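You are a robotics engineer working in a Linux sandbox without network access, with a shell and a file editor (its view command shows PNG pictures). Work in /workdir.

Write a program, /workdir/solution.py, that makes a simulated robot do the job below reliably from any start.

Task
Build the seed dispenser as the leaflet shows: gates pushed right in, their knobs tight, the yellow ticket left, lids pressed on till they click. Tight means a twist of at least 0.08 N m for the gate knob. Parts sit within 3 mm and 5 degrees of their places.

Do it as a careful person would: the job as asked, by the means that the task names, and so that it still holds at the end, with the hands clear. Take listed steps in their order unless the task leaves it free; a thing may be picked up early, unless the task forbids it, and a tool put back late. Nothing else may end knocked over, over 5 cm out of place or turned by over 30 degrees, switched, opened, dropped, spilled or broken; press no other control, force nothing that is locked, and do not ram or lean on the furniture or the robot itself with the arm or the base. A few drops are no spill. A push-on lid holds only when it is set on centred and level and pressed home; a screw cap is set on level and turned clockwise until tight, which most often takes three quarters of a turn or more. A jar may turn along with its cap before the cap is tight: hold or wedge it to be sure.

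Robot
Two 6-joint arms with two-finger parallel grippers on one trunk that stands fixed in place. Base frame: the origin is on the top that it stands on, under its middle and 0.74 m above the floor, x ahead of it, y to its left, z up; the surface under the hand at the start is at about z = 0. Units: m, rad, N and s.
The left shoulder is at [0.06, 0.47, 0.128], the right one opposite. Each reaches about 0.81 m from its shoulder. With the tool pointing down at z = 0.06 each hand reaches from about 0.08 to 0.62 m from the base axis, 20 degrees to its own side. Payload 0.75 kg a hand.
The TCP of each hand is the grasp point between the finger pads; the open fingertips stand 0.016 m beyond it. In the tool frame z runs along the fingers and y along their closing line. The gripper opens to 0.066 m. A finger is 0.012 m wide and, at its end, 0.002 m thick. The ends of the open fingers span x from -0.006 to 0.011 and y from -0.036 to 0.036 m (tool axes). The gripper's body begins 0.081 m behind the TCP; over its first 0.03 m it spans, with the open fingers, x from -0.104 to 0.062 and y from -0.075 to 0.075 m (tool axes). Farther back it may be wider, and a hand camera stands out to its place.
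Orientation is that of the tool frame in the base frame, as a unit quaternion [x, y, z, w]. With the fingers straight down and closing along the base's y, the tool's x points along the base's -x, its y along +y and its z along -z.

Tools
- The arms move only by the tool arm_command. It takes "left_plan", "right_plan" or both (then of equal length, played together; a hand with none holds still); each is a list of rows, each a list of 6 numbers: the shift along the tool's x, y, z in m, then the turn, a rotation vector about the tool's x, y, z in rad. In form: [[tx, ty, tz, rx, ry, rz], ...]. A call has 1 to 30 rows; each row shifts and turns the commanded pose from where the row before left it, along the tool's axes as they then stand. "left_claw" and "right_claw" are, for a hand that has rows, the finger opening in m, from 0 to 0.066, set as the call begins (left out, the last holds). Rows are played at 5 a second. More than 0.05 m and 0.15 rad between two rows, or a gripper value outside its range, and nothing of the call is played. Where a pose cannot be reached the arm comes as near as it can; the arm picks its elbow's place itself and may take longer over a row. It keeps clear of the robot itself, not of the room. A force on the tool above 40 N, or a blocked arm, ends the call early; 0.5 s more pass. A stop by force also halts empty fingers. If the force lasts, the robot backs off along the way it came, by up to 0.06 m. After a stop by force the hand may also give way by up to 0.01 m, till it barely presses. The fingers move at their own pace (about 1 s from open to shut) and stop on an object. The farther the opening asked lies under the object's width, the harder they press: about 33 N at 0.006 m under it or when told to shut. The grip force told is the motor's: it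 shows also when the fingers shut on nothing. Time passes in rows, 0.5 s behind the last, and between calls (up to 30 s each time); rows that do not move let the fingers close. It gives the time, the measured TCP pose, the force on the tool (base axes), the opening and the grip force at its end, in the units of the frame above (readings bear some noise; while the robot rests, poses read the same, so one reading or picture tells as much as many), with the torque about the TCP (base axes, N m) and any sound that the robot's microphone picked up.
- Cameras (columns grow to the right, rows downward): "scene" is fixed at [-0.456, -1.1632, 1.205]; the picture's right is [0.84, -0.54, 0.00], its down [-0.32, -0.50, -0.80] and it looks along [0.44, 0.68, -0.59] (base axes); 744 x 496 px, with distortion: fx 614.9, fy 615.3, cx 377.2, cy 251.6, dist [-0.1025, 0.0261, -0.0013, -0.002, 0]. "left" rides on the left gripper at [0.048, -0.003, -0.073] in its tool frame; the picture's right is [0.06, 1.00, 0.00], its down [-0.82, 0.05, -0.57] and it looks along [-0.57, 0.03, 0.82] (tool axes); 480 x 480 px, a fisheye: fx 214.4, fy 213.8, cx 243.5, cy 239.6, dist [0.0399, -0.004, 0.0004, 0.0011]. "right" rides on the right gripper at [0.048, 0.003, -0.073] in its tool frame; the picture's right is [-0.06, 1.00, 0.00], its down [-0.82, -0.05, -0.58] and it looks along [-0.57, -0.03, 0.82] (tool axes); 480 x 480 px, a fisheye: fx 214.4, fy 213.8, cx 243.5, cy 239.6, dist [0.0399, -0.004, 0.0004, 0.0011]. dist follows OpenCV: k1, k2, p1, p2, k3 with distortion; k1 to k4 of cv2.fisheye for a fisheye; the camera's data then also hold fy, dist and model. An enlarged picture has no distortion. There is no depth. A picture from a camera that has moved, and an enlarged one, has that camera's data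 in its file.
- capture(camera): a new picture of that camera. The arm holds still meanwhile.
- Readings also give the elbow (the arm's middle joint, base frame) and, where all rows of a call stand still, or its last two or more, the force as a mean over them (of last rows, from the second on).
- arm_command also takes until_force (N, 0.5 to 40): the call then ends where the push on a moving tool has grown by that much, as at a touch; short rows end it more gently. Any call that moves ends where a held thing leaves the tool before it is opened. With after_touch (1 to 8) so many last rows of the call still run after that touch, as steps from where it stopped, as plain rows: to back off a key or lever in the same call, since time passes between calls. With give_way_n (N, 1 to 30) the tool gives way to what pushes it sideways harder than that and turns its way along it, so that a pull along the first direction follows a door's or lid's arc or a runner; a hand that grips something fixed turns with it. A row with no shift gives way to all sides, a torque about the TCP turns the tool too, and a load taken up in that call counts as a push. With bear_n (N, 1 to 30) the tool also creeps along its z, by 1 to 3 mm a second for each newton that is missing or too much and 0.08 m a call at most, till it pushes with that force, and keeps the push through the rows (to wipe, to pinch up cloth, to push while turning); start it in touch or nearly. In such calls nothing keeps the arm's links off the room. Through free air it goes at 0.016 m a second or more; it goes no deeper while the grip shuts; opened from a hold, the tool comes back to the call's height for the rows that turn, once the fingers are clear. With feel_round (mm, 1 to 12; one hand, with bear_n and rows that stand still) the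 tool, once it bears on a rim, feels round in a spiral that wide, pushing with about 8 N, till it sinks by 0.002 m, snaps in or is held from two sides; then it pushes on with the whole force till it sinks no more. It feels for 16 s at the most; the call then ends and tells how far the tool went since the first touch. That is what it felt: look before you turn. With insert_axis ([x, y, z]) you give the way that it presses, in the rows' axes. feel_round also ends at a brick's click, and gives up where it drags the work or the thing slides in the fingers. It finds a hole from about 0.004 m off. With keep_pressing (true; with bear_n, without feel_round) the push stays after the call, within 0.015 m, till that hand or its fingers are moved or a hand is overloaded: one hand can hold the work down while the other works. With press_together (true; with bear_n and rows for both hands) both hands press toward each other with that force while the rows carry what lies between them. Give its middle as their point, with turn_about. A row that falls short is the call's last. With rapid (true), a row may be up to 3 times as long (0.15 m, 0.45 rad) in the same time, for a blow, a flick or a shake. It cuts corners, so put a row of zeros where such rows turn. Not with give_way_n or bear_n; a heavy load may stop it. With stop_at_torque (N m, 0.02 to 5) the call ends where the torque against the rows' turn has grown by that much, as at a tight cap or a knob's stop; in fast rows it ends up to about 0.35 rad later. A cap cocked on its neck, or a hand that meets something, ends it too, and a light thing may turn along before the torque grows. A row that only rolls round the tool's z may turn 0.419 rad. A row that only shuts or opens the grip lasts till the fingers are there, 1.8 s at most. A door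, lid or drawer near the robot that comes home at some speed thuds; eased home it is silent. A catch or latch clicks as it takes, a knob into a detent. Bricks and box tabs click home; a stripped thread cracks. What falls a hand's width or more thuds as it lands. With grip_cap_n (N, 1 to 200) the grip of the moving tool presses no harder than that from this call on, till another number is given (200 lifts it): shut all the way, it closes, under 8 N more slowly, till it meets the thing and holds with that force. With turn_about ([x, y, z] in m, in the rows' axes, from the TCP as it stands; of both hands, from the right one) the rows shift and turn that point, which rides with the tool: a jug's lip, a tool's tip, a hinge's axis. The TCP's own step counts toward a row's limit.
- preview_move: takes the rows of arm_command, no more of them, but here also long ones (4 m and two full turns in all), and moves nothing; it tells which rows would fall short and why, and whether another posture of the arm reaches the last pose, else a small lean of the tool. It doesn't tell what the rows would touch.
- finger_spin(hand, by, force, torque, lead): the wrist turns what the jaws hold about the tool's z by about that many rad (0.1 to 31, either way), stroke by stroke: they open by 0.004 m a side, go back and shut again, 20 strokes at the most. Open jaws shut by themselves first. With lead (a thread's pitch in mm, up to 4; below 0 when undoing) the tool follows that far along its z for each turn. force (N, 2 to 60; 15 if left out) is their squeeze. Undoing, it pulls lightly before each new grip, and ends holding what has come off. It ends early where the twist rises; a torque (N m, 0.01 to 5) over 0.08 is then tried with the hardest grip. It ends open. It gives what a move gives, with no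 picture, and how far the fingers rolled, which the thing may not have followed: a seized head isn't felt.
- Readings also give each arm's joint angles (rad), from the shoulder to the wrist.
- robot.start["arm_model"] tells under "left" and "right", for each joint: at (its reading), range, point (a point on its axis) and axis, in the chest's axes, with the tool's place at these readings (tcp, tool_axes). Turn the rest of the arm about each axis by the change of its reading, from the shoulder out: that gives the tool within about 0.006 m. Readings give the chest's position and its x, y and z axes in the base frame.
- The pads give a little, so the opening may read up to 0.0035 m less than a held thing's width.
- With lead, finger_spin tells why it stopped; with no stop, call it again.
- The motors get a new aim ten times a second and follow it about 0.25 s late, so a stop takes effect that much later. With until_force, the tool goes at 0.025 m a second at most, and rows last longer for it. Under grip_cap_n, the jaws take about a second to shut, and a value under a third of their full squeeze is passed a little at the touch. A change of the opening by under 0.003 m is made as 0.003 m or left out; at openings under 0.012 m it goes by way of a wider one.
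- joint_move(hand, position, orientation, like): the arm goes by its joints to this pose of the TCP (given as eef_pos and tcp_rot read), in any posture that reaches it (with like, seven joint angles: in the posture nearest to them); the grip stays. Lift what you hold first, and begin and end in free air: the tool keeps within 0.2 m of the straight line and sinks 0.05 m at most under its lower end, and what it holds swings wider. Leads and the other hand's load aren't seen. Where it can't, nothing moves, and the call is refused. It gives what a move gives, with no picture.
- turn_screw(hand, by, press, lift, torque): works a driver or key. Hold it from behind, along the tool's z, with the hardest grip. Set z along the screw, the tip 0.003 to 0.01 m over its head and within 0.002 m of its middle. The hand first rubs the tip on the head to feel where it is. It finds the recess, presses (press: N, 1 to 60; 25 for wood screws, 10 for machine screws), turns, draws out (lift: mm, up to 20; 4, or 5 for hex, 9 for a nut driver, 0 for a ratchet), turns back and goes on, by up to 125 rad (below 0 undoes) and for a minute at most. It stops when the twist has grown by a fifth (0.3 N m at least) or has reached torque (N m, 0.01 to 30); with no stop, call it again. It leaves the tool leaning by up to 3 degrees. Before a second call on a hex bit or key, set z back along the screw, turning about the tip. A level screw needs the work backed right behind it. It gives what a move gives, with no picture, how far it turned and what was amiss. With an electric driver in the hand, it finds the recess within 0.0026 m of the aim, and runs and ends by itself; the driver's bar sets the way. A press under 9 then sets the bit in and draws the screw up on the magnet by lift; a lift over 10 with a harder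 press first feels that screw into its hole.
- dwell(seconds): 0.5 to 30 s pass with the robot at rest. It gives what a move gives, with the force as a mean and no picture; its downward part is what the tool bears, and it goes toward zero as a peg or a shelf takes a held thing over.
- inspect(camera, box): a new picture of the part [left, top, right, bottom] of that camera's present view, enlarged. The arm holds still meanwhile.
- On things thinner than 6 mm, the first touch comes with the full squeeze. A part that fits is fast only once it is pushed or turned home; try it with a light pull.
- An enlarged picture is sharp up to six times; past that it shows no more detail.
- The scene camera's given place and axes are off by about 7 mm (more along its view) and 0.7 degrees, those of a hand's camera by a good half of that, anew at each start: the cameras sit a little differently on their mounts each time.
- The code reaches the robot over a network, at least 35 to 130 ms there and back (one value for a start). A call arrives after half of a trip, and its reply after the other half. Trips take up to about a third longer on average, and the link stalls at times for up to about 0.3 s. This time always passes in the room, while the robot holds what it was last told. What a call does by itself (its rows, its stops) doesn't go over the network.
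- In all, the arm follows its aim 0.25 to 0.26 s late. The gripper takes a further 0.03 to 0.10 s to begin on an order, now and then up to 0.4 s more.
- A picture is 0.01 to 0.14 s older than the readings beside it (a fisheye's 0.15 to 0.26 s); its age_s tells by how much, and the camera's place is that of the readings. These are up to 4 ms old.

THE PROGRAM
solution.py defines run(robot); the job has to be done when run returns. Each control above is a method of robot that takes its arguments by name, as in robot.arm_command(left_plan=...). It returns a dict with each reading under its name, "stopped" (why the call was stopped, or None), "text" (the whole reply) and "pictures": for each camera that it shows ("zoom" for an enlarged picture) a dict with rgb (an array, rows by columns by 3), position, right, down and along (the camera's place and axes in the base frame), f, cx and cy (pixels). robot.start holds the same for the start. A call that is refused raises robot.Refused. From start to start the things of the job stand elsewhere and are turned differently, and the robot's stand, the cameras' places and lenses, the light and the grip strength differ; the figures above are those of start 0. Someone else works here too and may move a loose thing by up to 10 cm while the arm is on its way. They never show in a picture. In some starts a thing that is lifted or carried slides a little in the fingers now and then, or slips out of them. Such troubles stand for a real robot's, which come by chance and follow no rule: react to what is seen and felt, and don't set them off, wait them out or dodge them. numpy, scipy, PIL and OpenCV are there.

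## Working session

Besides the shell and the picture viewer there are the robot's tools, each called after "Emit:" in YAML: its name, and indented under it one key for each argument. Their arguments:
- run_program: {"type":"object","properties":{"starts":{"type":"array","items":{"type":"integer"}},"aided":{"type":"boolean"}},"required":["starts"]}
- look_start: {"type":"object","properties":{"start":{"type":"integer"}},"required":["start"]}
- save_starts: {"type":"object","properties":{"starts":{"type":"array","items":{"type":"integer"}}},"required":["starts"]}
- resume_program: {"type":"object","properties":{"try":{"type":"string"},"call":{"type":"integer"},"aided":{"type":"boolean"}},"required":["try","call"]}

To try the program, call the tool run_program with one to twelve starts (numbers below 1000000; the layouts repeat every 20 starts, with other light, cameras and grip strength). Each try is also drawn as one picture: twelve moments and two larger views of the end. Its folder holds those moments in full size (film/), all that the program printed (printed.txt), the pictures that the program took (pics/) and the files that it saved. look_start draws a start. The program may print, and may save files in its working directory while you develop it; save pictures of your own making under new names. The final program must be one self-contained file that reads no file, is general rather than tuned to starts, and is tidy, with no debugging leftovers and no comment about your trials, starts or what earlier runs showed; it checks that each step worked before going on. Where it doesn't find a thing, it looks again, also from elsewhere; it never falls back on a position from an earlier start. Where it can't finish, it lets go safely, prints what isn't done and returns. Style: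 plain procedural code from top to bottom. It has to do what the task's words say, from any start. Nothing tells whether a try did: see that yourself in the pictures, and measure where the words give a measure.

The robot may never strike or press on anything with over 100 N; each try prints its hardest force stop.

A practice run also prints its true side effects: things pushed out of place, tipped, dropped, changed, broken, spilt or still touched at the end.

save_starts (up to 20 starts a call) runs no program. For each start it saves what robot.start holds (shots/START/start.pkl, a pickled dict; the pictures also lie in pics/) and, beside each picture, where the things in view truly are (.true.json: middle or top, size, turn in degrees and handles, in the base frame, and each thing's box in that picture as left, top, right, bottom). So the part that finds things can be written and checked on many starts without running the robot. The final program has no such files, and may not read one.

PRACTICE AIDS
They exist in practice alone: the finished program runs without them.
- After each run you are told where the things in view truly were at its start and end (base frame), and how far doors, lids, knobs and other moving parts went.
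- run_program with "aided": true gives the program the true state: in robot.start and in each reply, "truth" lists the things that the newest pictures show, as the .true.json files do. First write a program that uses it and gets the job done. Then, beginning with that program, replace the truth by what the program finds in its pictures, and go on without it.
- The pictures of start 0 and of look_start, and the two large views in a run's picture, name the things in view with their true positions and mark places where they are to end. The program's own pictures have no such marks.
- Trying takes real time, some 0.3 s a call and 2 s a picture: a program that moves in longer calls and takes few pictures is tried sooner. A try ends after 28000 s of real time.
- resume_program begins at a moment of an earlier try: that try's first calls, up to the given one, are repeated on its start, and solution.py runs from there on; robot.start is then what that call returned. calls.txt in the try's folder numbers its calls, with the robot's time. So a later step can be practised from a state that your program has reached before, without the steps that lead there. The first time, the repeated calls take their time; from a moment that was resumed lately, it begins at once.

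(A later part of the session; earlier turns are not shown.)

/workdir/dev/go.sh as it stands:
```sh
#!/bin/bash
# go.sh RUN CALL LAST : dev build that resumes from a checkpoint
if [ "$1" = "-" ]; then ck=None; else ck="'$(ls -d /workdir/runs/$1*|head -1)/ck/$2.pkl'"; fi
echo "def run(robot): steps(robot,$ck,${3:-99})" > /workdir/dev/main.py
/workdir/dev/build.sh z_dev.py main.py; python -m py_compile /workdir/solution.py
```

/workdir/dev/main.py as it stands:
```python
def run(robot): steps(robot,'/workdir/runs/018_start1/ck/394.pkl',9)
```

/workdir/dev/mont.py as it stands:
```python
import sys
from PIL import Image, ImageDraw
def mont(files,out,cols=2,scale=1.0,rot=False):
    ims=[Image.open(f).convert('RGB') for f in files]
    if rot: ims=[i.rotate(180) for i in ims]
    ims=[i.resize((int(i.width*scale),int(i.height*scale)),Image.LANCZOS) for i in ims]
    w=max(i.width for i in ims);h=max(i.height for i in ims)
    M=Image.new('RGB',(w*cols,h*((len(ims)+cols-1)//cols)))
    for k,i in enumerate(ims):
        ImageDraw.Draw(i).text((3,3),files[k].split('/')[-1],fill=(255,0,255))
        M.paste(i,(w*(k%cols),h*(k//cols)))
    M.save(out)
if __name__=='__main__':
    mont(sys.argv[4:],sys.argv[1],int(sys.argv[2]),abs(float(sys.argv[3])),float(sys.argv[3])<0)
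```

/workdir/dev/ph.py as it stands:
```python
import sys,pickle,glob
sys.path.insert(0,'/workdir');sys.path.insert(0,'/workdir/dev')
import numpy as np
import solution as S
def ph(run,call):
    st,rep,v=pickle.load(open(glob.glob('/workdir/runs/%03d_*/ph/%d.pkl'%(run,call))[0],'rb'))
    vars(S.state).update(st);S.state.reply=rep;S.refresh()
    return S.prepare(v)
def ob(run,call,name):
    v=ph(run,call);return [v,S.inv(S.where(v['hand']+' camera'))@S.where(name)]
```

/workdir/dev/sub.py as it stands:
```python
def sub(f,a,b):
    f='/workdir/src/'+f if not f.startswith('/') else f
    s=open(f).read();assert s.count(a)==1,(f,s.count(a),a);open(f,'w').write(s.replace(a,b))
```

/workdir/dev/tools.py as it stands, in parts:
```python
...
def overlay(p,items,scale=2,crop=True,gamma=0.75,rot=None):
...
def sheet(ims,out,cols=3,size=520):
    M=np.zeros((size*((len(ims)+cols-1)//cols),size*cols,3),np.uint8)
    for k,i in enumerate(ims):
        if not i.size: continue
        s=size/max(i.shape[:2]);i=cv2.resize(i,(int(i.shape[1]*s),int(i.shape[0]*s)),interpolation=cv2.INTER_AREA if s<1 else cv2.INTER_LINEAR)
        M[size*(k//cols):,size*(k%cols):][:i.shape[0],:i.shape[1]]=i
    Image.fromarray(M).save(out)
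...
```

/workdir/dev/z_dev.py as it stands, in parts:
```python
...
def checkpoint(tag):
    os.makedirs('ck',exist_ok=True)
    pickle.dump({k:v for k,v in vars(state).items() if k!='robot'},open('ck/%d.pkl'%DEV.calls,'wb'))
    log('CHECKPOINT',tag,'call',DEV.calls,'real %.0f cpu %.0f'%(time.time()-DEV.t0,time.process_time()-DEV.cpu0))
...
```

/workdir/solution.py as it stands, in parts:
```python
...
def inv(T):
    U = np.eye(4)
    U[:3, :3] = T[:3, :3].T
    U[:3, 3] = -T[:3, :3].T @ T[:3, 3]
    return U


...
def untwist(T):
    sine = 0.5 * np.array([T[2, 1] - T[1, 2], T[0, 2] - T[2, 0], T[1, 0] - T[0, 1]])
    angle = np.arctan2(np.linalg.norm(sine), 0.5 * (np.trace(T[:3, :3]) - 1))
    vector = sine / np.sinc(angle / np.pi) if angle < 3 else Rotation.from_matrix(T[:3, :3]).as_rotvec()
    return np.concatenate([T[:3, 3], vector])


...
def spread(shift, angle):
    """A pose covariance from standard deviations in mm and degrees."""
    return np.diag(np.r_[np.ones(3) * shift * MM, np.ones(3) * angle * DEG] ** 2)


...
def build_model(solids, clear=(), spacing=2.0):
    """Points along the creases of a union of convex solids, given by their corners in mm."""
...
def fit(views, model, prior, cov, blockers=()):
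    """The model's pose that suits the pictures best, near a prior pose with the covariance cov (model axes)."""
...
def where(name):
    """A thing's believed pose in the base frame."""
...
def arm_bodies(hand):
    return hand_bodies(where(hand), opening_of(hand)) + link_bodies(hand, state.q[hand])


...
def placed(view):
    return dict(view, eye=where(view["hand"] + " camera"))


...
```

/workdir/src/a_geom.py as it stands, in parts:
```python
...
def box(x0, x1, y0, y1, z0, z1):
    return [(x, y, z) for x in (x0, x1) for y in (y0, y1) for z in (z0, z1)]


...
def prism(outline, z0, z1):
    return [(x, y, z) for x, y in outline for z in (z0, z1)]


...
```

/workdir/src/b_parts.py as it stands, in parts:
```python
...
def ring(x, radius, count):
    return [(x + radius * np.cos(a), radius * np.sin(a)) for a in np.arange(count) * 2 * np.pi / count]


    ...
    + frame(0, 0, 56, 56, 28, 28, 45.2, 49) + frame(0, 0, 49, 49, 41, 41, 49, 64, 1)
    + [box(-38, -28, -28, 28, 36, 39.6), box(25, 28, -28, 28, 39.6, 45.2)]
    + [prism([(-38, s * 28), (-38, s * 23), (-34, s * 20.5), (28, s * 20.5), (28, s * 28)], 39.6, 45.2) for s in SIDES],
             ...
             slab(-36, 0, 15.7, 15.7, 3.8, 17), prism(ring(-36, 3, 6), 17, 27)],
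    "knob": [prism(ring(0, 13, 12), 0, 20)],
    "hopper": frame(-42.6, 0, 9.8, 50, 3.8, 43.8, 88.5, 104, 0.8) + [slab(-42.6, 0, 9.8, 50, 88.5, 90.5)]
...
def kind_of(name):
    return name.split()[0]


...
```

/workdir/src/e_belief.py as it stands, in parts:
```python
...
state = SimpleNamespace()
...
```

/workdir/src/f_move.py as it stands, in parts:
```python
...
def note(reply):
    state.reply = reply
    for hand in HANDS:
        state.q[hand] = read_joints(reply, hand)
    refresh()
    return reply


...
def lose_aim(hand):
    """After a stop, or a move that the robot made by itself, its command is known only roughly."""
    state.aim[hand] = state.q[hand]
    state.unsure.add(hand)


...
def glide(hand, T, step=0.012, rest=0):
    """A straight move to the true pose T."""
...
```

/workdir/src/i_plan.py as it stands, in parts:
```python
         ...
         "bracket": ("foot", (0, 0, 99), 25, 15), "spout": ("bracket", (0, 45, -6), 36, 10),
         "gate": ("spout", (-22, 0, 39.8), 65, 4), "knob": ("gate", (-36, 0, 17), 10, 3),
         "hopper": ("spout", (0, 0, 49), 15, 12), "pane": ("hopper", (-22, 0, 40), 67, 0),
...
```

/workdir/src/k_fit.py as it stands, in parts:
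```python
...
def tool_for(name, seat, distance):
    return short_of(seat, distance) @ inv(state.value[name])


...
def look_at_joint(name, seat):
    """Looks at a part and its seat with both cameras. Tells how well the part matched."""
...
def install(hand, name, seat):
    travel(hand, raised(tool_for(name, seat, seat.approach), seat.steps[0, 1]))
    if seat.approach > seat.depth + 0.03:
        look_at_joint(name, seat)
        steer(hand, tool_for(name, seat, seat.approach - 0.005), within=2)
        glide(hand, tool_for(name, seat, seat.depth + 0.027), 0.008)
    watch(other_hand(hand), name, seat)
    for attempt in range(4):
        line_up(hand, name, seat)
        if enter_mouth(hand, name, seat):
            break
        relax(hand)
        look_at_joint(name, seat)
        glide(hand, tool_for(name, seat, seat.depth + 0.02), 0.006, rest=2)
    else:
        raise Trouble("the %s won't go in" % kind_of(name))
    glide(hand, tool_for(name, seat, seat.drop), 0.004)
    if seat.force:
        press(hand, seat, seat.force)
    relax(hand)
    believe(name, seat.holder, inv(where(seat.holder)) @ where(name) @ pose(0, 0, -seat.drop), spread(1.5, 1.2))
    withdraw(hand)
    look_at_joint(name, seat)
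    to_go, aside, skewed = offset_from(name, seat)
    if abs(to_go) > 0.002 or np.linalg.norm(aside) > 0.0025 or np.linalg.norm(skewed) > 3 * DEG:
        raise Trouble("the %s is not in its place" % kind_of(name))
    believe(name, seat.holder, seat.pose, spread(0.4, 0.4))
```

```bash
cd /workdir && cat > /tmp/e.py <<'E'
import sys;sys.path.insert(0,'/workdir/dev')
from sub import sub
sub('b_parts.py','box(25, 28, -28, 28, 39.6, 45.2)','box(22, 28, -28, 28, 39.6, 45.2)')
sub('b_parts.py','prism(ring(0, 13, 12), 0, 20)','prism(ring(0, 12.7, 12), 0, 20)')
sub('i_plan.py','"gate": ("spout", (-22, 0, 39.8), 65, 4)','"gate": ("spout", (-27, 0, 39.8), 60, 3)')
sub('k_fit.py','''    glide(hand, tool_for(name, seat, seat.drop), 0.004)
''','''    if kind_of(name) == "knob":
        checkpoint("on stud")
        look_at_joint(name, seat)
        r = note(state.robot.finger_spin(hand=hand, by=31, force=20, torque=0.12, lead=1.0))
        print(r["text"], [k for k in r])
        lose_aim(hand)
        look_at_joint(name, seat)
        return 1 / 0
    glide(hand, tool_for(name, seat, seat.drop), 0.004)
''')
E
python /tmp/e.py && dev/go.sh 018 394 11 && echo ok
```

```text
ok
```

Emit:
resume_program:
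  try: "018_start1"
  call: 394

```text
start 1: the program ran to its end; ended at 723 s after 119 calls; force stops 0; side effects: none; picture: runs/020_start1/film.png
truly, at the start (base frame, m): dispenser foot middle [0.421, 0.105, 0.018], turned -88.0 degrees; bin bracket middle [0.247, 0.308, 0.024], turned -114.0 degrees; spill pan middle [0.415, 0.282, 0.009], turned 0.0 degrees; spill grid middle [0.6, 0.226, 0.007], turned -109.0 degrees; side panel middle [0.451, 0.434, 0.062], turned -67.0 degrees; spout housing middle [0.361, -0.05, 0.032], turned -80.0 degrees; slide gate middle [0.273, 0.138, 0.014], turned -105.0 degrees; seed hopper middle [0.489, -0.049, 0.058], turned -91.0 degrees; hopper pane middle [0.449, -0.253, 0.037], turned -86.0 degrees; chia price ticket middle [0.37, -0.258, 0.029], turned -86.0 degrees; side panel middle [0.469, 0.39, 0.062], turned -67.0 degrees; spout housing middle [0.367, -0.147, 0.032], turned -98.0 degrees; slide gate middle [0.268, 0.064, 0.014], turned -90.0 degrees; seed hopper middle [0.469, -0.141, 0.058], turned -96.0 degrees; hopper pane middle [0.489, -0.25, 0.037], turned -86.0 degrees; flax price ticket middle [0.41, -0.256, 0.029], turned -86.0 degrees
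truly, at the end (base frame, m): dispenser foot middle [0.421, 0.105, 0.018], turned -88.0 degrees; bin bracket middle [0.421, 0.104, 0.123], turned -88.0 degrees; spill pan middle [0.421, 0.104, 0.021], turned 92.0 degrees; spill grid middle [0.422, 0.104, 0.023], turned -88.0 degrees; side panel middle [0.424, 0.021, 0.068], turned -88.0 degrees; spout housing middle [0.414, 0.149, 0.125], turned -88.0 degrees; slide gate middle [0.396, 0.059, 0.147], turned -89.0 degrees; seed hopper middle [0.489, -0.049, 0.058], turned -91.0 degrees; hopper pane middle [0.449, -0.253, 0.037], turned -86.0 degrees; chia price ticket middle [0.37, -0.258, 0.029], turned -86.0 degrees; side panel middle [0.418, 0.189, 0.068], turned -88.0 degrees; spout housing middle [0.418, 0.059, 0.125], turned -88.0 degrees; slide gate middle [0.392, 0.148, 0.147], turned -88.0 degrees; seed hopper middle [0.469, -0.141, 0.058], turned -96.0 degrees; hopper pane middle [0.489, -0.25, 0.037], turned -86.0 degrees; flax price ticket middle [0.41, -0.256, 0.029], turned -86.0 degrees
0.2 0.3]
[510 661s]   accept #65 r knob 1 m=0.37 n=71 d [-0.1  0.3  0.2 -0.1  0.1 -0.2] sd [0.3 0.3 0.2 0.2 0.2 0.3]
[510 661s]   LOOK knob 1 m=0.37 go 5.1 aside [0.2 0.1 0. ] turn [-0.2 -0.1 -0.3]
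[511 661s]    > finger_spin fingers rolled: 6.178 | strokes: 7
clock: 722.9
left_eef_pos: [0.362, 0.0579, 0.158]
left_tcp_rot: [0.912, -0.41, 0.017, -0.027]
left_force: [2.8, -4.8, 1.5]
left_mean force: [2.0, -2.7, 1.31]
left_moment: [0.08, 0.09, 0.04]
left_opening: 0.0592
left_gripper_force: 0.0
left_joint angles: [0.963, 0.564, 0.0, 0.983, -0.065, 1.593, -3.026]
left_elbow: [0.18, 0.2969, 0.35]
right_eef_pos: [0.2556, -0.0388, 0.2707]
right_tcp_rot: [-0.33, 0.739, 0.244, 0.534]
right_force: [-1.2, 0.7, 0.3]
right_mean force: [-0.1, -0.12, -0.21]
right_moment: [-0.01, -0.03, 0.0]
right_opening: 0.066
right_gripper_force: 0.1
right_joint angles: [1.332, -0.148, 0.0, 2.061, -1.543, 0.457, 1.71]
right_elbow: [0.063, -0.4559, 0.4341]
chest position: [-0.0002, 0.0002, 0.1279]
chest axes: [[1.0, 0.0, 0.0], [0.0, 1.0, 0.0], [0.0, 0.0, 1.0]]
fingers rolled: 6.178
strokes: 7 ['stopped', 'text', 'clock', 'left_eef_pos', 'left_tcp_rot', 'left_force', 'left_mean force', 'left_moment', 'left_opening', 'left_gripper_force', 'left_joint angles', 'left_elbow', 'right_eef_pos', 'right_tcp_rot', 'right_force', 'right_mean force', 'right_moment', 'right_opening', 'right_gripper_force', 'right_joint angles', 'right_elbow', 'chest position', 'chest axes', 'fingers rolled', 'strokes', 'pictures']
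[513 723s]   accept #66 l foot m=0.55 n=875 d [-0.1  1.1  0.   0.3 -0.  -0.5] sd [1.4 1.4 0.9 0.3 0.3 0.3]
[513 723s]   accept #67 l gate 1 m=0.60 n=79 d [-0.6  0.5  0.3 -0.2  0.1 -0.4] sd [0.3 0.3 0.3 0.2 0.3 0.2]
[513 723s]   accept #68 r foot m=0.46 n=837 d [-0.3  0.7 -0.3  0.3  0.   0. ] sd [0.3 0.3 0.2 0.1 0.1 0.1]
[513 723s]   accept #69 r gate 1 m=0.59 n=75 d [-0.8  0.6 -0.3 -0.1 -0.4 -0.2] sd [0.2 0.2 0.2 0.1 0.2 0.2]
[513 723s]   LOOK knob 1 m=0.00 go -14.4 aside [-0.   0.6  0. ] turn [ -5.3  -1.1 127.2]
Traceback (most recent call last):
  File "solution.py", line 1765, in steps
    else: mount(kind,side)
          ~~~~~^^^^^^^^^^^
  File "solution.py", line 1736, in g
    r=f(*a,**k)
  File "solution.py", line 1616, in mount
    install(hand, name, seat)
    ~~~~~~~^^^^^^^^^^^^^^^^^^
  File "solution.py", line 1736, in g
    r=f(*a,**k)
  File "solution.py", line 1643, in install
    return 1 / 0
           ~~^~~
ZeroDivisionError: division by zero
[513 723s] END real 250 cpu 15
```

```bash
cd /workdir && grep -v "accept.*\(foot\|spout\)" runs/020_start1/printed.txt | cut -c1-170 | sed 's/ M \[[^]]*\]//' | grep -v "^left_\|^right_" | sed -n '14,200p' | grep -v "^\[4[3-4]. .*mv go"; tail -3 runs/020_start1/calls.txt | cut -c1-300
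```

```text
[406 527s]     mv go 55.5 aside [0.  0.2 2. ] turn [0.3 0.1 0.2] F [-1.7, 3.9, -0.8] e [-0.4  0.3 -0.1  0.4 -0.5 -0.6] op 14.9
[407 528s]     mv go 53.9 aside [0.  0.2 0.3] turn [0.3 0.2 0.1] F [-2.4, 4.7, -0.6] e [-0.4  0.3 -0.   0.4 -0.7 -0.6] op 14.9
[408 529s]     mv go 53.2 aside [ 0.  -0.7  0.3] turn [0.  0.2 0.1] F [-2.5, 3.5, 1.2] e [-0.4  0.4  0.1  0.2 -0.7 -0.6] op 14.9
[409 529s]     mv go 51.0 aside [ 0.  -0.9  0.5] turn [-0.   0.1  0. ] F [-3.1, 4.2, 0.6] e [-0.5  0.4  0.   0.3 -0.7 -0.6] op 14.9
[410 530s]     mv go 46.2 aside [ 0.  -0.7  0.2] turn [-0.2 -0.  -0.1] F [-1.8, 3.3, 1.1] e [-0.5  0.4  0.1  0.3 -0.6 -0.5] op 14.9
[411 531s]     mv go 44.3 aside [ 0. -0.  0.] turn [-0.1 -0.1 -0.3] F [-2.3, 2.8, 1.2] e [-0.5  0.4  0.1  0.3 -0.5 -0.4] op 14.9
[411 531s] ENTER gate 1 True go 44.3 aside [ 0. -0.  0.] turn [-0.1 -0.1 -0.3]
[412 534s]     mv go 1.3 aside [ 0.  -1.1  0.4] turn [-0.5 -0.2 -0.2] F [-4.6, 5.4, 1.7] e [-0.7  0.9 -0.7  0.3  0.4 -0.4] op 14.9
[413 535s]     mv go -0.3 aside [ 0.  -1.4  0.3] turn [-0.3 -0.1 -0.2] F [-3.8, 5.8, 1.3] e [-0.7  0.7 -0.3  0.3  0.  -0.4] op 14.9
[414 536s]     mv go -0.2 aside [ 0.  -1.   0.3] turn [-0.2  0.   0.1] F [-0.6, 1.7, 0.0] e [ 0.  -0.1  0.1  0.  -0.2 -0.2] op 14.9
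[419 540s]   accept #17 l gate 1 m=0.56 n=181 d [-0.   0.9  0.2  0.9  0.1  0.1] sd [1.5 1.5 1.5 1.2 1.2 1.2]
[419 540s]   accept #18 r gate 1 m=0.50 n=185 d [ 0.2  0.1  0.1 -0.4  0.2  0.1] sd [0.4 0.3 0.5 0.4 0.4 0.3]
[419 540s]   LOOK gate 1 m=0.56 go -0.2 aside [ 0.  -0.1  0.5] turn [0.3 0.2 0.2]
[419 540s] CHECKPOINT done call 419 real 40 cpu 3
[419 540s] STEP gate 1
[420 546s] GRASP left gate 2 grip [-36.   0.  12.] yaw 0 tilt 10 [270.  64.  -0.  -0.   0.  -0.]
[422 549s]   accept #19 l gate 2 m=0.68 n=249 d [-0.1  0.1  0.4  0.1 -0.1  0.3] sd [1.3 1.3 0.9 0.3 0.3 0.6]
[424 551s]   accept #20 l gate 2 m=0.68 n=238 d [-0.1  0.2  0.  -0.1 -0.   0. ] sd [0.8 0.8 0.4 0.2 0.2 0.5]
[430 556s]   opening 14.9 grip 33.0
[432 558s]   accept #21 l gate 2 m=0.56 n=173 d [ 0.   0.   0.5 -0.2  0.  -0.1] sd [1.6 0.7 2.  1.  2.  1. ]
[432 558s]   in hand [-0.4  0.1 -1.1  0.2  0.1  0. ]
[432 558s] CHECKPOINT holding gate 2 call 432 real 55 cpu 4
[437 568s]   accept #26 l gate 2 m=0.56 n=173 d [-0.2 -0.   0.1 -0.1  0.1  0. ] sd [1.1 0.3 1.3 0.4 1.2 0.4]
[437 568s]   accept #27 r gate 2 m=0.66 n=223 d [-0.5  0.2  0.2  0.5 -0.  -0.2] sd [0.5 0.5 0.4 0.3 0.3 0.3]
[437 568s]   LOOK gate 2 m=0.66 go 82.1 aside [ 0.  -2.  -1.3] turn [ 0.4 -0.   0.2]
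[441 571s]   accept #32 l gate 2 m=0.51 n=173 d [ 0.  -0.1 -0.1 -0.1  0.  -0. ] sd [0.2 0.2 0.2 0.2 0.2 0.2]
[441 571s]   accept #33 r gate 2 m=0.66 n=223 d [ 0.1 -0.2  0.6  0.4 -0.1 -0.1] sd [0.3 0.4 0.2 0.2 0.2 0.2]
[441 571s]   LOOK gate 2 m=0.66 go 69.6 aside [0.  1.2 5.1] turn [0.1 0.1 0.2]
[450 579s]     mv go 44.0 aside [ 0.   1.4 -1.4] turn [-0.   0.1 -0.4] F [-2.9, 3.8, 0.1] e [-0.7  0.7 -0.7  0.1  0.5 -0.3] op 14.9
[450 579s] ENTER gate 2 True go 44.0 aside [ 0.   1.4 -1.4] turn [-0.   0.1 -0.4]
[451 581s]     mv go 1.0 aside [ 0.   0.6 -0.4] turn [0.2 0.2 0. ] F [-4.8, 3.4, -1.2] e [-0.7  0.7 -0.7  0.   0.2 -0.3] op 14.9
[452 582s]     mv go -0.3 aside [ 0.  -0.1 -0.4] turn [0.3 0.3 0.1] F [-5.7, 3.3, 0.2] e [-0.8  0.6 -0.6  0.   0.  -0.5] op 14.9
[453 584s]     mv go 0.4 aside [ 0.  -0.5 -0.4] turn [0.2 0.3 0.3] F [-0.5, 0.8, -1.4] e [-0.1  0.  -0.   0.  -0.  -0.4] op 14.9
[458 587s]   accept #38 l gate 2 m=0.54 n=182 d [ 0.4  0.5  0.9 -1.   0.  -0.3] sd [1.5 1.5 1.5 1.2 1.2 1.2]
[458 587s]   accept #39 r gate 2 m=0.47 n=188 d [ 0.2 -0.1 -0.4 -0.1  0.1  0.1] sd [0.4 0.3 0.5 0.4 0.5 0.3]
[458 587s]   LOOK gate 2 m=0.54 go -0.0 aside [ 0.  -0.1  0.1] turn [-0.8  0.5  0.1]
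[458 587s] CHECKPOINT done gate 1 call 458 real 98 cpu 6
[458 587s] STEP knob -1
[459 594s] GRASP right knob 1 grip [-4.  0. 11.] yaw 0 tilt 0 [ 200. -195.   -0.    0.   -0.  -19.]
[461 601s]   accept #40 r knob 1 m=0.45 n=114 d [-0.1 -1.6  0.7 -0.   0.1 -1.2] sd [1.5 1.5 1.  0.3 0.3 0.8]
[463 602s]   accept #41 r knob 1 m=0.42 n=119 d [ 0.1 -0.2 -0.3  0.   0.1 -0.5] sd [0.8 0.8 0.4 0.3 0.2 0.6]
[469 608s]   opening 24.4 grip 33.5
[471 610s]   accept #42 r knob 1 m=0.44 n=116 d [ 1.9  0.  -3.4 -0.   1.5  0.2] sd [1.6 0.4 1.6 1.  2.  1. ]
[471 610s]   in hand [-2.2  0.   1.8  0.   1.7 -0.1]
[471 610s] PUT right knob 1 [240.  50.   0.   0.   0. -30.]
[473 615s]   accept #43 r knob 1 m=0.41 n=116 d [ 0.1  0.1 -0.2  0.3  0.1 -0.2] sd [1.1 0.2 1.  0.4 1.2 0.5]
[473 615s]   in hand [-2.3  0.1  2.  -0.2  1.8  0. ]
[481 623s]   accept #44 r knob 1 m=0.38 n=124 d [-1.6  0.1  1.1  0.1 -0.  -0.1] sd [2.6 2.6 1.  0.3 0.3 2.1]
[482 628s] GRASP left knob 1 grip [-4.  0. 11.] yaw 0 tilt 0 [240.  50.   0.   0.  -0. -31.]
[484 634s]   accept #45 l knob 1 m=0.40 n=114 d [ 0.5  0.3  1.   0.1 -0.2 -0.4] sd [1.5 1.5 0.9 0.3 0.3 0.7]
[486 635s]   accept #46 l knob 1 m=0.38 n=112 d [ 0.1 -0.2 -0.3  0.  -0.2  0. ] sd [0.8 0.8 0.4 0.2 0.2 0.6]
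[492 641s]   opening 25.0 grip 32.5
[494 643s]   accept #47 l knob 1 m=0.36 n=124 d [ 2.5  0.  -3.1 -0.1  1.8  0. ] sd [1.6 0.4 1.6 1.  2.  1. ]
[494 643s]   in hand [-2.5  0.   2.2  0.1  2.3 -0. ]
[494 643s] CHECKPOINT holding knob 1 call 494 real 151 cpu 11
[495 647s]     mv go 31.4 aside [-2.8  0.3  0. ] turn [-0.1  0.  -0.1] F [-3.5, 5.9, -2.5] e [-0.2  0.6 -0.8 -0.1  0.2 -0.2] op 25.0
[498 653s]   accept #49 l gate 1 m=0.56 n=132 d [0.4 0.  0.4 0.2 0.  0.1] sd [0.6 0.5 0.5 0.4 0.4 0.5]
[498 653s]   accept #51 r gate 1 m=0.49 n=187 d [ 0.1  0.   0.1 -0.3  0.2  0. ] sd [0.5 0.4 0.4 0.3 0.3 0.3]
[498 653s]   accept #52 l knob 1 m=0.40 n=124 d [ 0.3  0.  -0.5 -0.2 -0.1  0.4] sd [1.1 0.2 1.  0.4 1.2 0.5]
[498 653s]   accept #53 r knob 1 m=0.55 n=70 d [-0.9  0.9  2.5 -0.3  0.1 -0. ] sd [0.4 0.4 0.4 0.4 0.4 0.4]
[498 653s]   LOOK knob 1 m=0.55 go 32.4 aside [-3.8  0.3  0. ] turn [-0.6 -0.6 -0. ]
[499 654s]     mv go 24.8 aside [-0.   0.1  0. ] turn [-0.1 -0.   0.1] F [-2.7, 2.6, 0.3] e [-0.3  0.6 -0.3  0.1  0.1 -0.4] op 25.0
[500 655s]     mv go 21.4 aside [ 0.5 -0.5  0. ] turn [-0.1 -0.1  0. ] F [4.0, -7.3, 3.2] e [-0.3 -1.4  0.8  0.1 -0.6 -0.1] op 25.0
[502 655s]   accept #55 l gate 1 m=0.56 n=120 d [-0.2  0.4  0.1  0.  -0.1 -0. ] sd [0.2 0.2 0.3 0.2 0.2 0.2]
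[502 655s]   accept #57 r gate 1 m=0.47 n=186 d [ 0.2 -0.5 -0.3 -0.1  0.   0.1] sd [0.3 0.3 0.3 0.2 0.2 0.2]
[502 655s]   accept #58 l knob 1 m=0.36 n=121 d [ 0.1 -0.1 -0.5 -0.   0.   0.1] sd [0.2 0.1 0.2 0.3 0.3 0.3]
[502 655s]   accept #59 r knob 1 m=0.49 n=72 d [ 0.   0.3  0.7 -0.1 -0.1 -0.1] sd [0.3 0.3 0.2 0.2 0.3 0.3]
[502 655s]   LOOK knob 1 m=0.49 go 21.7 aside [ 0.6 -0.6  0. ] turn [-0.2 -0.1 -0. ]
[503 657s]     mv go 14.4 aside [-0.1  0.2  0. ] turn [ 0.   0.  -0.1] F [6.1, -9.0, 2.4] e [-0.3 -1.6  0.9  0.1 -0.7 -0.1] op 25.0
[504 658s]     mv go 13.8 aside [0.1 0.4 0. ] turn [ 0.1  0.  -0. ] F [5.6, -7.9, 1.6] e [-0.3 -1.5  0.8  0.2 -0.7 -0.1] op 25.0
[505 658s]     mv go 12.7 aside [-0.  -0.1  0. ] turn [ 0. -0.  0.] F [6.0, -8.9, 2.3] e [-0.2 -1.5  0.8  0.2 -0.7 -0.2] op 25.0
[506 659s]     mv go 8.7 aside [-0.4  0.   0. ] turn [ 0.1 -0.  -0. ] F [5.4, -8.6, 3.2] e [-0.2 -1.4  0.5  0.2 -0.5 -0.2] op 25.0
[507 660s]     mv go 9.6 aside [-0.2 -0.2  0. ] turn [-0.3 -0.2 -0.1] F [5.7, -6.8, 1.2] e [-0.4 -1.   0.1  0.2 -0.1 -0.4] op 25.0
[508 661s]     mv go 5.5 aside [-0.  -0.3  0. ] turn [-0.2 -0.2 -0.1] F [6.9, -7.7, 1.9] e [-0.4 -1.1  0.1  0.2 -0.  -0.4] op 25.0
[508 661s] ENTER knob 1 True go 5.5 aside [-0.  -0.3  0. ] turn [-0.2 -0.2 -0.1]
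[508 661s] CHECKPOINT on stud call 508 real 176 cpu 13
[510 661s]   accept #61 l gate 1 m=0.57 n=87 d [-0.4 -0.1  0.4 -0.   0.1  0.1] sd [0.2 0.2 0.3 0.2 0.2 0.2]
[510 661s]   accept #63 r gate 1 m=0.49 n=145 d [ 0.4 -0.4 -0.1 -0.1 -0.1  0.3] sd [0.2 0.2 0.2 0.2 0.2 0.2]
[510 661s]   accept #64 l knob 1 m=0.35 n=121 d [ 0.1 -0.  -0.3  0.   0.1 -0. ] sd [0.2 0.1 0.2 0.2 0.2 0.3]
[510 661s]   accept #65 r knob 1 m=0.37 n=71 d [-0.1  0.3  0.2 -0.1  0.1 -0.2] sd [0.3 0.3 0.2 0.2 0.2 0.3]
[510 661s]   LOOK knob 1 m=0.37 go 5.1 aside [0.2 0.1 0. ] turn [-0.2 -0.1 -0.3]
[511 661s]    > finger_spin fingers rolled: 6.178 | strokes: 7
clock: 722.9
chest position: [-0.0002, 0.0002, 0.1279]
chest axes: [[1.0, 0.0, 0.0], [0.0, 1.0, 0.0], [0.0, 0.0, 1.0]]
fingers rolled: 6.178
strokes: 7 ['stopped', 'text', 'clock', 'left_eef_pos', 'left_tcp_rot', 'left_force', 'left_mean force', 'left_moment', 'left_opening', 'left_gripper_force', 'left_joint 
[513 723s]   accept #67 l gate 1 m=0.60 n=79 d [-0.6  0.5  0.3 -0.2  0.1 -0.4] sd [0.3 0.3 0.3 0.2 0.3 0.2]
[513 723s]   accept #69 r gate 1 m=0.59 n=75 d [-0.8  0.6 -0.3 -0.1 -0.4 -0.2] sd [0.2 0.2 0.2 0.1 0.2 0.2]
[513 723s]   LOOK knob 1 m=0.00 go -14.4 aside [-0.   0.6  0. ] turn [ -5.3  -1.1 127.2]
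Traceback (most recent call last):
  File "solution.py", line 1765, in steps
    else: mount(kind,side)
          ~~~~~^^^^^^^^^^^
  File "solution.py", line 1736, in g
    r=f(*a,**k)
  File "solution.py", line 1616, in mount
    install(hand, name, seat)
    ~~~~~~~^^^^^^^^^^^^^^^^^^
  File "solution.py", line 1736, in g
    r=f(*a,**k)
  File "solution.py", line 1643, in install
    return 1 / 0
           ~~^~~
ZeroDivisionError: division by zero
[513 723s] END real 250 cpu 15
511 722.9 s finger_spin
512 722.9 s inspect
513 723.0 s inspect
```

```bash
cd /workdir && python dev/mont.py /tmp/a.png 3 1.2 $(ls runs/020_start1/ov/* | tail -22 | awk 'NR%2==0' | tail -9)
```

```text
(no output)
```

View /tmp/a.png

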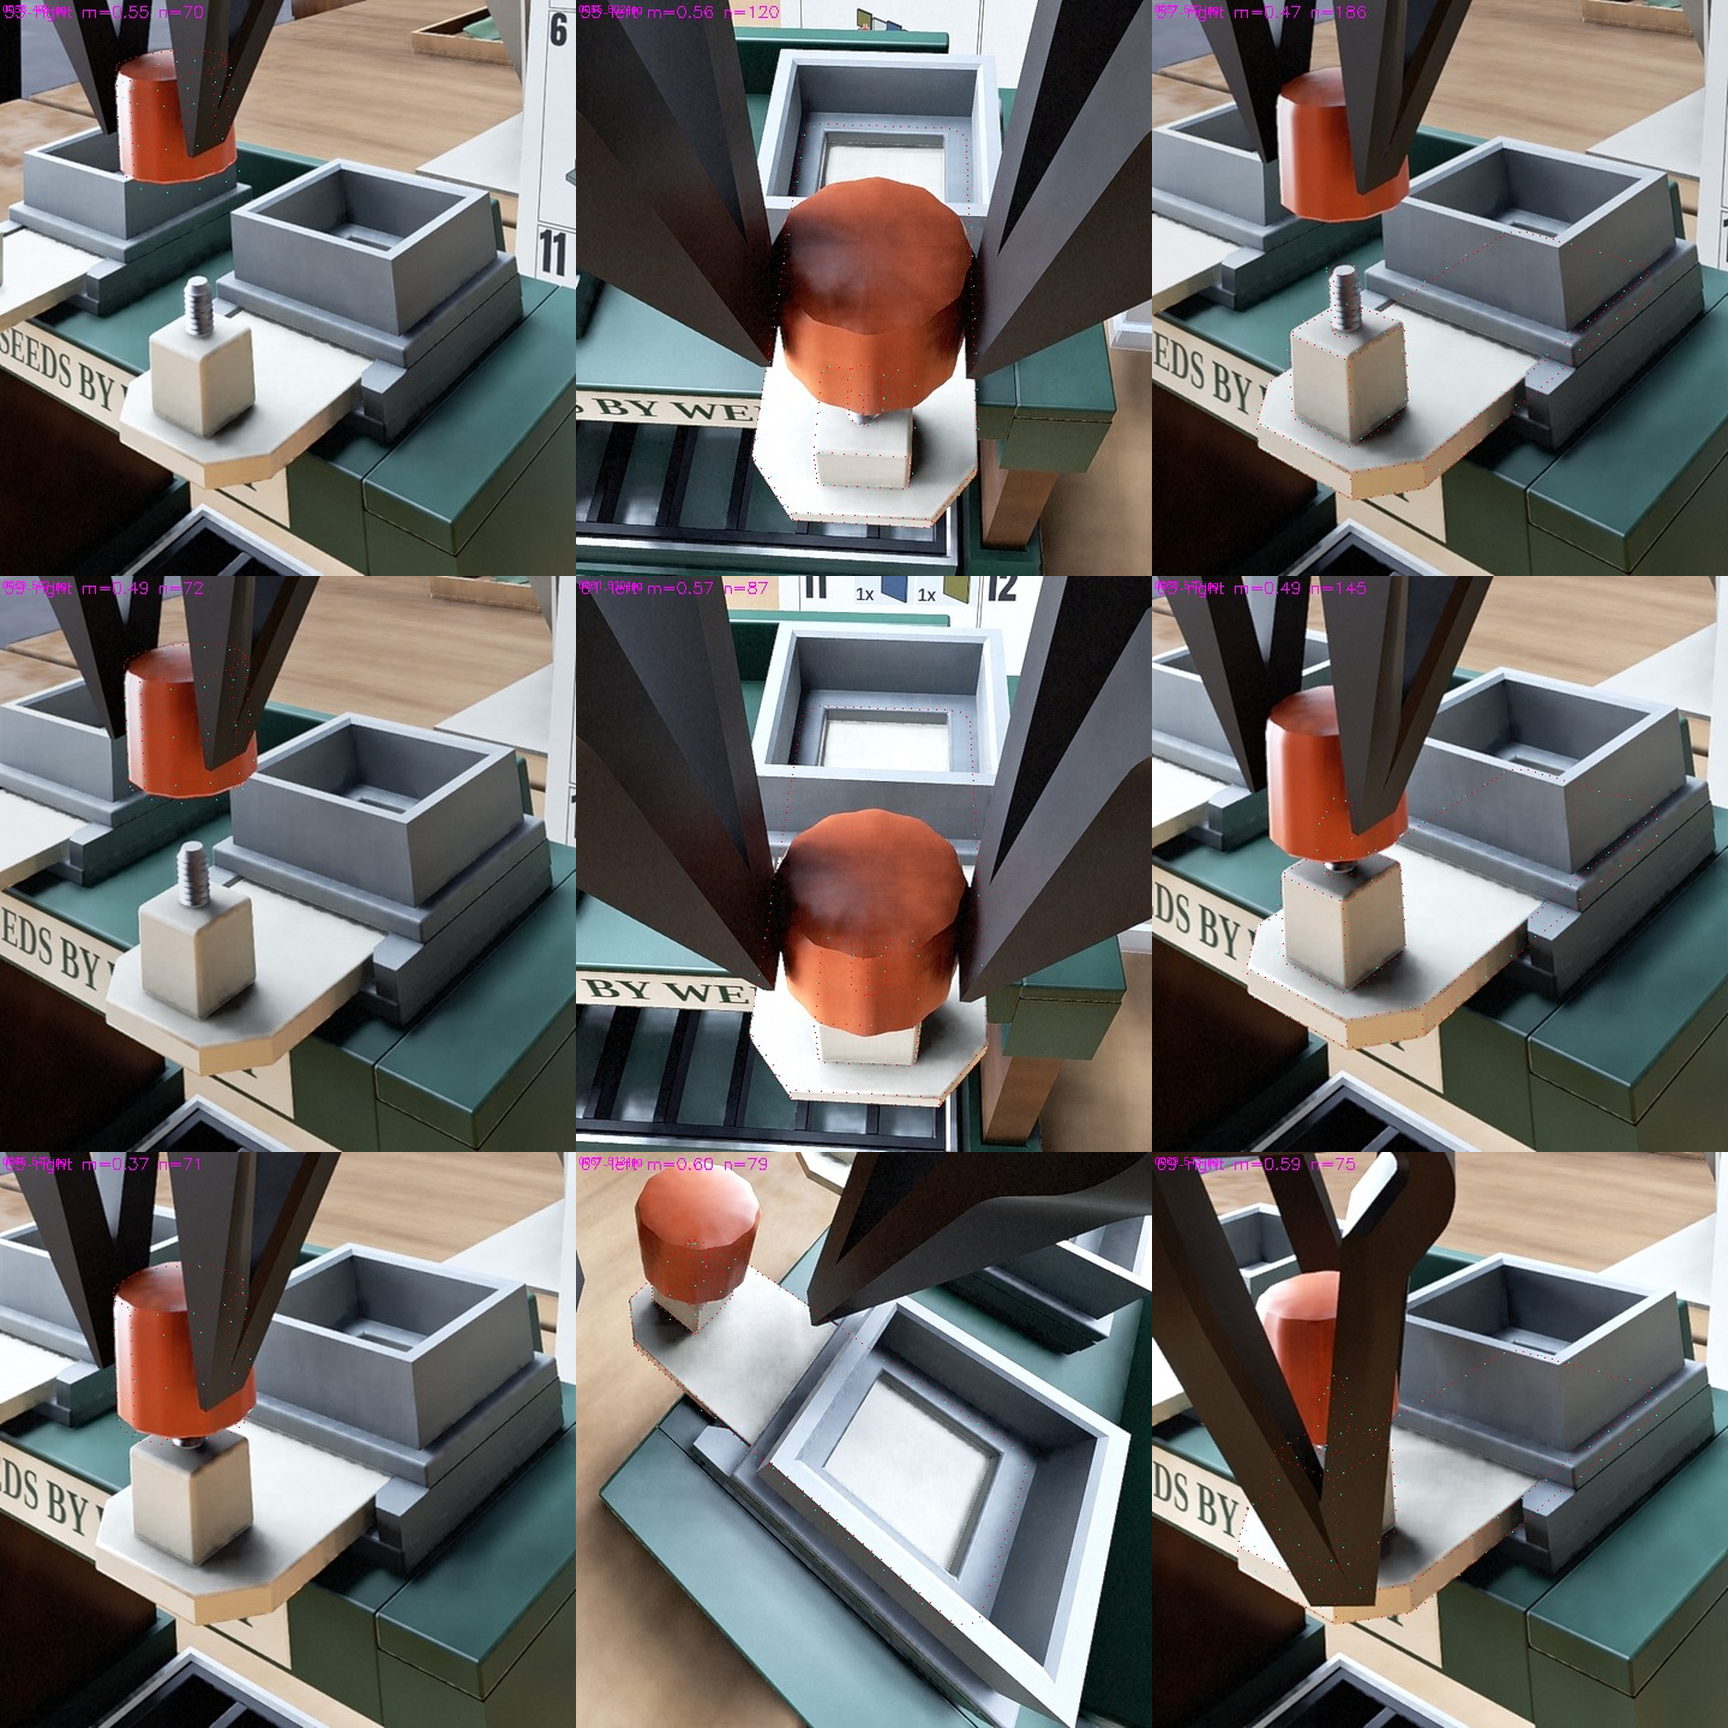

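```bash
cd /workdir/dev && cat > v2.py <<'E'
from ph import *
from solution import *
from tools import overlay,sheet
def pair(run,a,b,name):
    va=ph(run,a);vb=ph(run,b);return [placed(va),placed(vb)],where(name),arm_bodies('left')[:2]
sets=[pair(20,497,498,'knob 1'),pair(20,501,502,'knob 1'),pair(20,509,510,'knob 1')]
best=[]
for r in(12.5,13):
  for h in(20,21,22,23,24,25,26):
    for c in(0,1,2):
        m=build_model([prism(ring(0,r,12),0,h-c)+(prism(ring(0,r-c,12),0,h) if c else [])],spacing=1)
        f=[fit(v,m,T,spread(2,(1,1,8)),b) for v,T,b in sets]
        best.append((np.mean([x['match'] for x in f]),r,h,c,f,m))
best.sort(key=lambda b:-b[0])
for b in best[:8]: print(b[:4],[(untwist(inv(s[1])@x['pose'])*[1e3,1e3,1e3,57,57,57]).round(1) for x,s in zip(b[4],sets)][2])
f,m=best[0][4:]
sheet([overlay(v,[(m,inv(v['eye'])@x['pose'])],4) for x,s in zip(f,sets) for v in s[0]],'/tmp/a.png',3,500)
E
python v2.py
```

```text
(np.float64(0.37579388440510986), 12.5, 20, 0) [-0.3 -0.3  0.1 -0.2  0.2 -0.5]
(np.float64(0.37398545846585174), 13, 20, 0) [ 0.9  0.  -1.4 -0.4  0.2 -2. ]
(np.float64(0.3671285664101332), 12.5, 20, 1) [ 0.  -0.1  1.   0.2 -0.2 -1.3]
(np.float64(0.36574204128066007), 13, 20, 1) [ 0.4 -0.2 -0.  -0.9  0.9 -0.6]
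(np.float64(0.36223877358023354), 13, 21, 1) [ 0.8 -0.  -1.3 -0.4  0.4 -1.9]
(np.float64(0.35550717765484047), 13, 20, 2) [ 0.2 -0.6  1.3  0.   0.6 -2. ]
(np.float64(0.3530026955621485), 12.5, 21, 0) [-0.2 -0.1 -0.8  0.1 -0.1 -0.2]
(np.float64(0.3448336131830995), 12.5, 21, 2) [-0.  -0.2  1.1  0.1 -0.2 -1.1]
```

View /tmp/a.png

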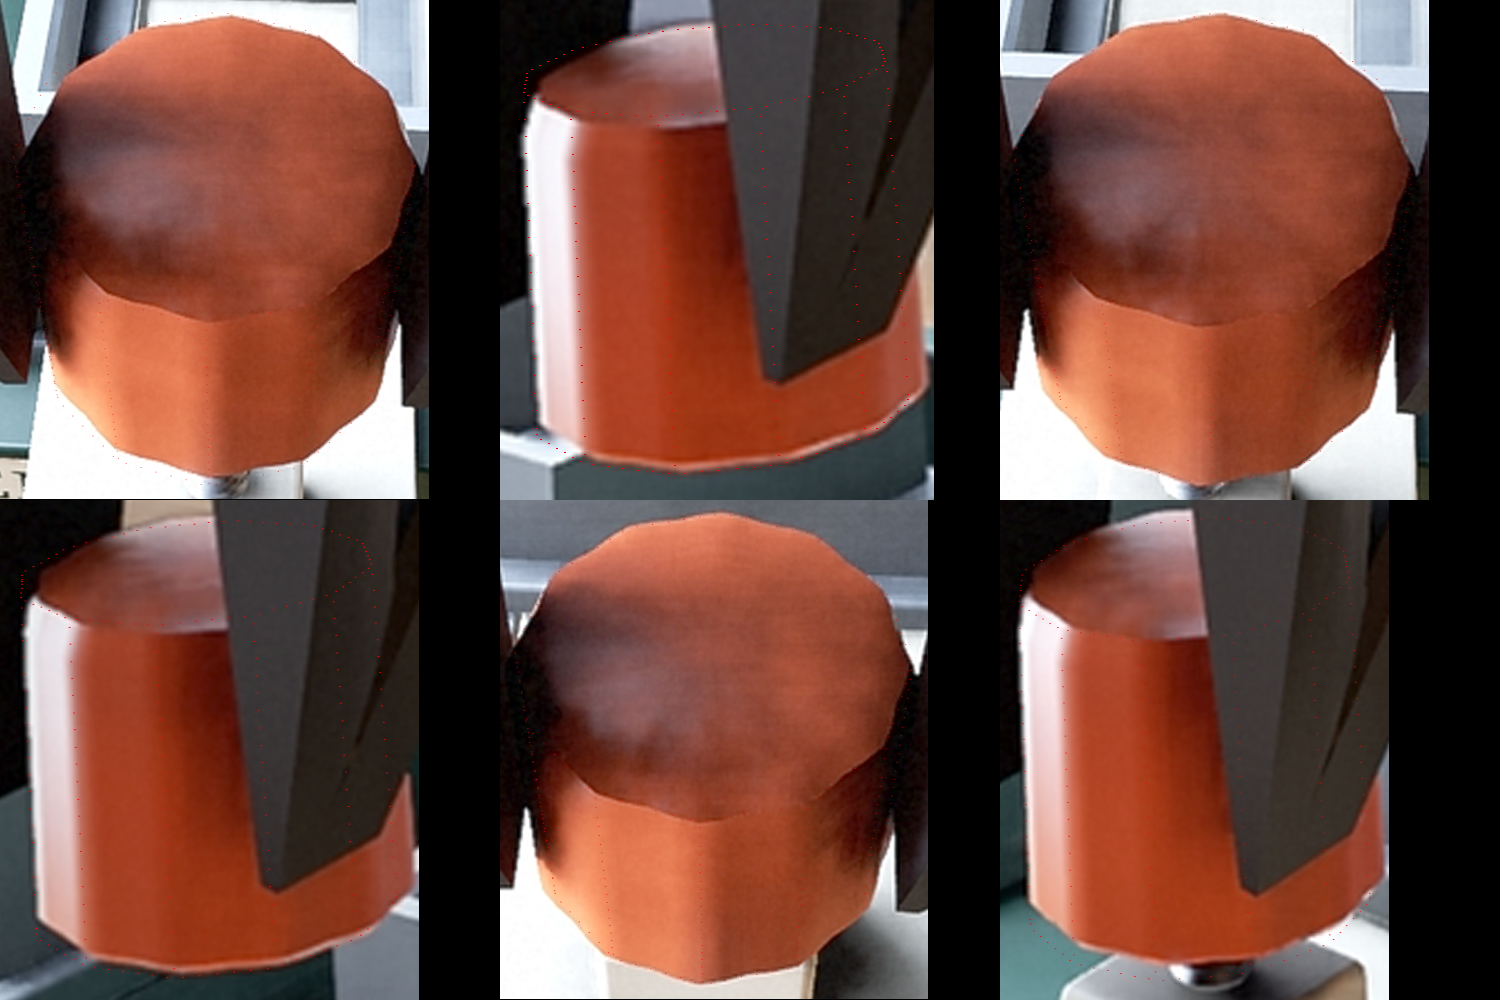

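```bash
cd /workdir/dev && cat > v2.py <<'E'
from ph import *
from solution import *
from tools import overlay,sheet
def pair(run,a,b,name):
    va=ph(run,a);vb=ph(run,b);return [placed(va),placed(vb)],where(name),arm_bodies('left')[:2]
sets=[pair(20,497,498,'knob 1'),pair(20,501,502,'knob 1'),pair(20,509,510,'knob 1')]
best=[]
for r in(12.4,12.7,13):
  for h in(19,20,21,22):
    for rt in(11,11.4,11.8,12.2):
        m=build_model([prism(ring(0,r,24),0,0)+prism(ring(0,rt,24),h,h)],spacing=1)
        k=np.abs(m['tangents'][:,2])<.5;m['points']=m['points'][k];m['tangents']=m['tangents'][k]
        f=[fit(v,m,T,spread(2,(1,1,.1)),b) for v,T,b in sets]
        best.append((np.mean([x['match'] for x in f]),r,h,rt,f,m))
best.sort(key=lambda b:-b[0])
for b in best[:8]: print(b[:4],[(untwist(inv(s[1])@x['pose'])*[1e3,1e3,1e3,57,57,57]).round(1) for x,s in zip(b[4],sets)][::2])
f,m=best[0][4:]
sheet([overlay(v,[(m,inv(v['eye'])@x['pose'])],4) for x,s in zip(f,sets) for v in s[0]],'/tmp/a.png',3,400)
E
sed -i 's/prism(ring(0,r,24),0,0)+prism(ring(0,rt,24),h,h)/[(x,y,0) for x,y in ring(0,r,24)]+[(x,y,h) for x,y in ring(0,rt,24)]/' v2.py; python v2.py
```

```text
(np.float64(0.4899827763888455), 12.7, 19, 12.2) [array([-1.3,  0. ,  2.7, -0.1, -0.3,  0. ]), array([-0.3, -0.1,  1.3,  0.5, -0.2, -0. ])]
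(np.float64(0.4865630738013788), 13, 19, 12.2) [array([-1.2,  0.5,  2.8,  0.4, -0.3,  0. ]), array([-0.2, -0.1,  1.4,  0.3, -0.7, -0. ])]
(np.float64(0.4807850347363574), 13, 19, 11.8) [array([-0.9,  0.1,  3.1,  0.5, -1.9,  0. ]), array([-0.1, -0.1,  1.5,  1.3, -0.6, -0. ])]
(np.float64(0.4555169019631111), 12.4, 19, 12.2) [array([-1.5,  0. ,  2.7,  0.2,  0.1,  0. ]), array([-0.4, -0.5,  1. , -0.6,  0.3,  0. ])]
(np.float64(0.4521464601153167), 12.7, 19, 11.8) [array([-1.1,  0. ,  2.9,  0.3, -1.3, -0. ]), array([-0.2, -0.4,  1.5,  1.1, -0.3, -0. ])]
(np.float64(0.43806344365722155), 12.4, 20, 12.2) [array([-1.4, -0. ,  2.6, -0.6, -0.9,  0. ]), array([-0.6, -0.3,  0.8, -0.5, -0.2,  0. ])]
(np.float64(0.4284390541217696), 13, 19, 11.4) [array([-1. ,  0.1,  3.4,  0.5, -0.7, -0. ]), array([ 0.1, -0.7,  1.8,  0.7, -2.1, -0. ])]
(np.float64(0.4237222319466088), 12.7, 19, 11.4) [array([-1.1, -0. ,  3.3,  1.8, -2. , -0. ]), array([-0. , -0.6,  1.8,  1.3, -1.7,  0. ])]
```

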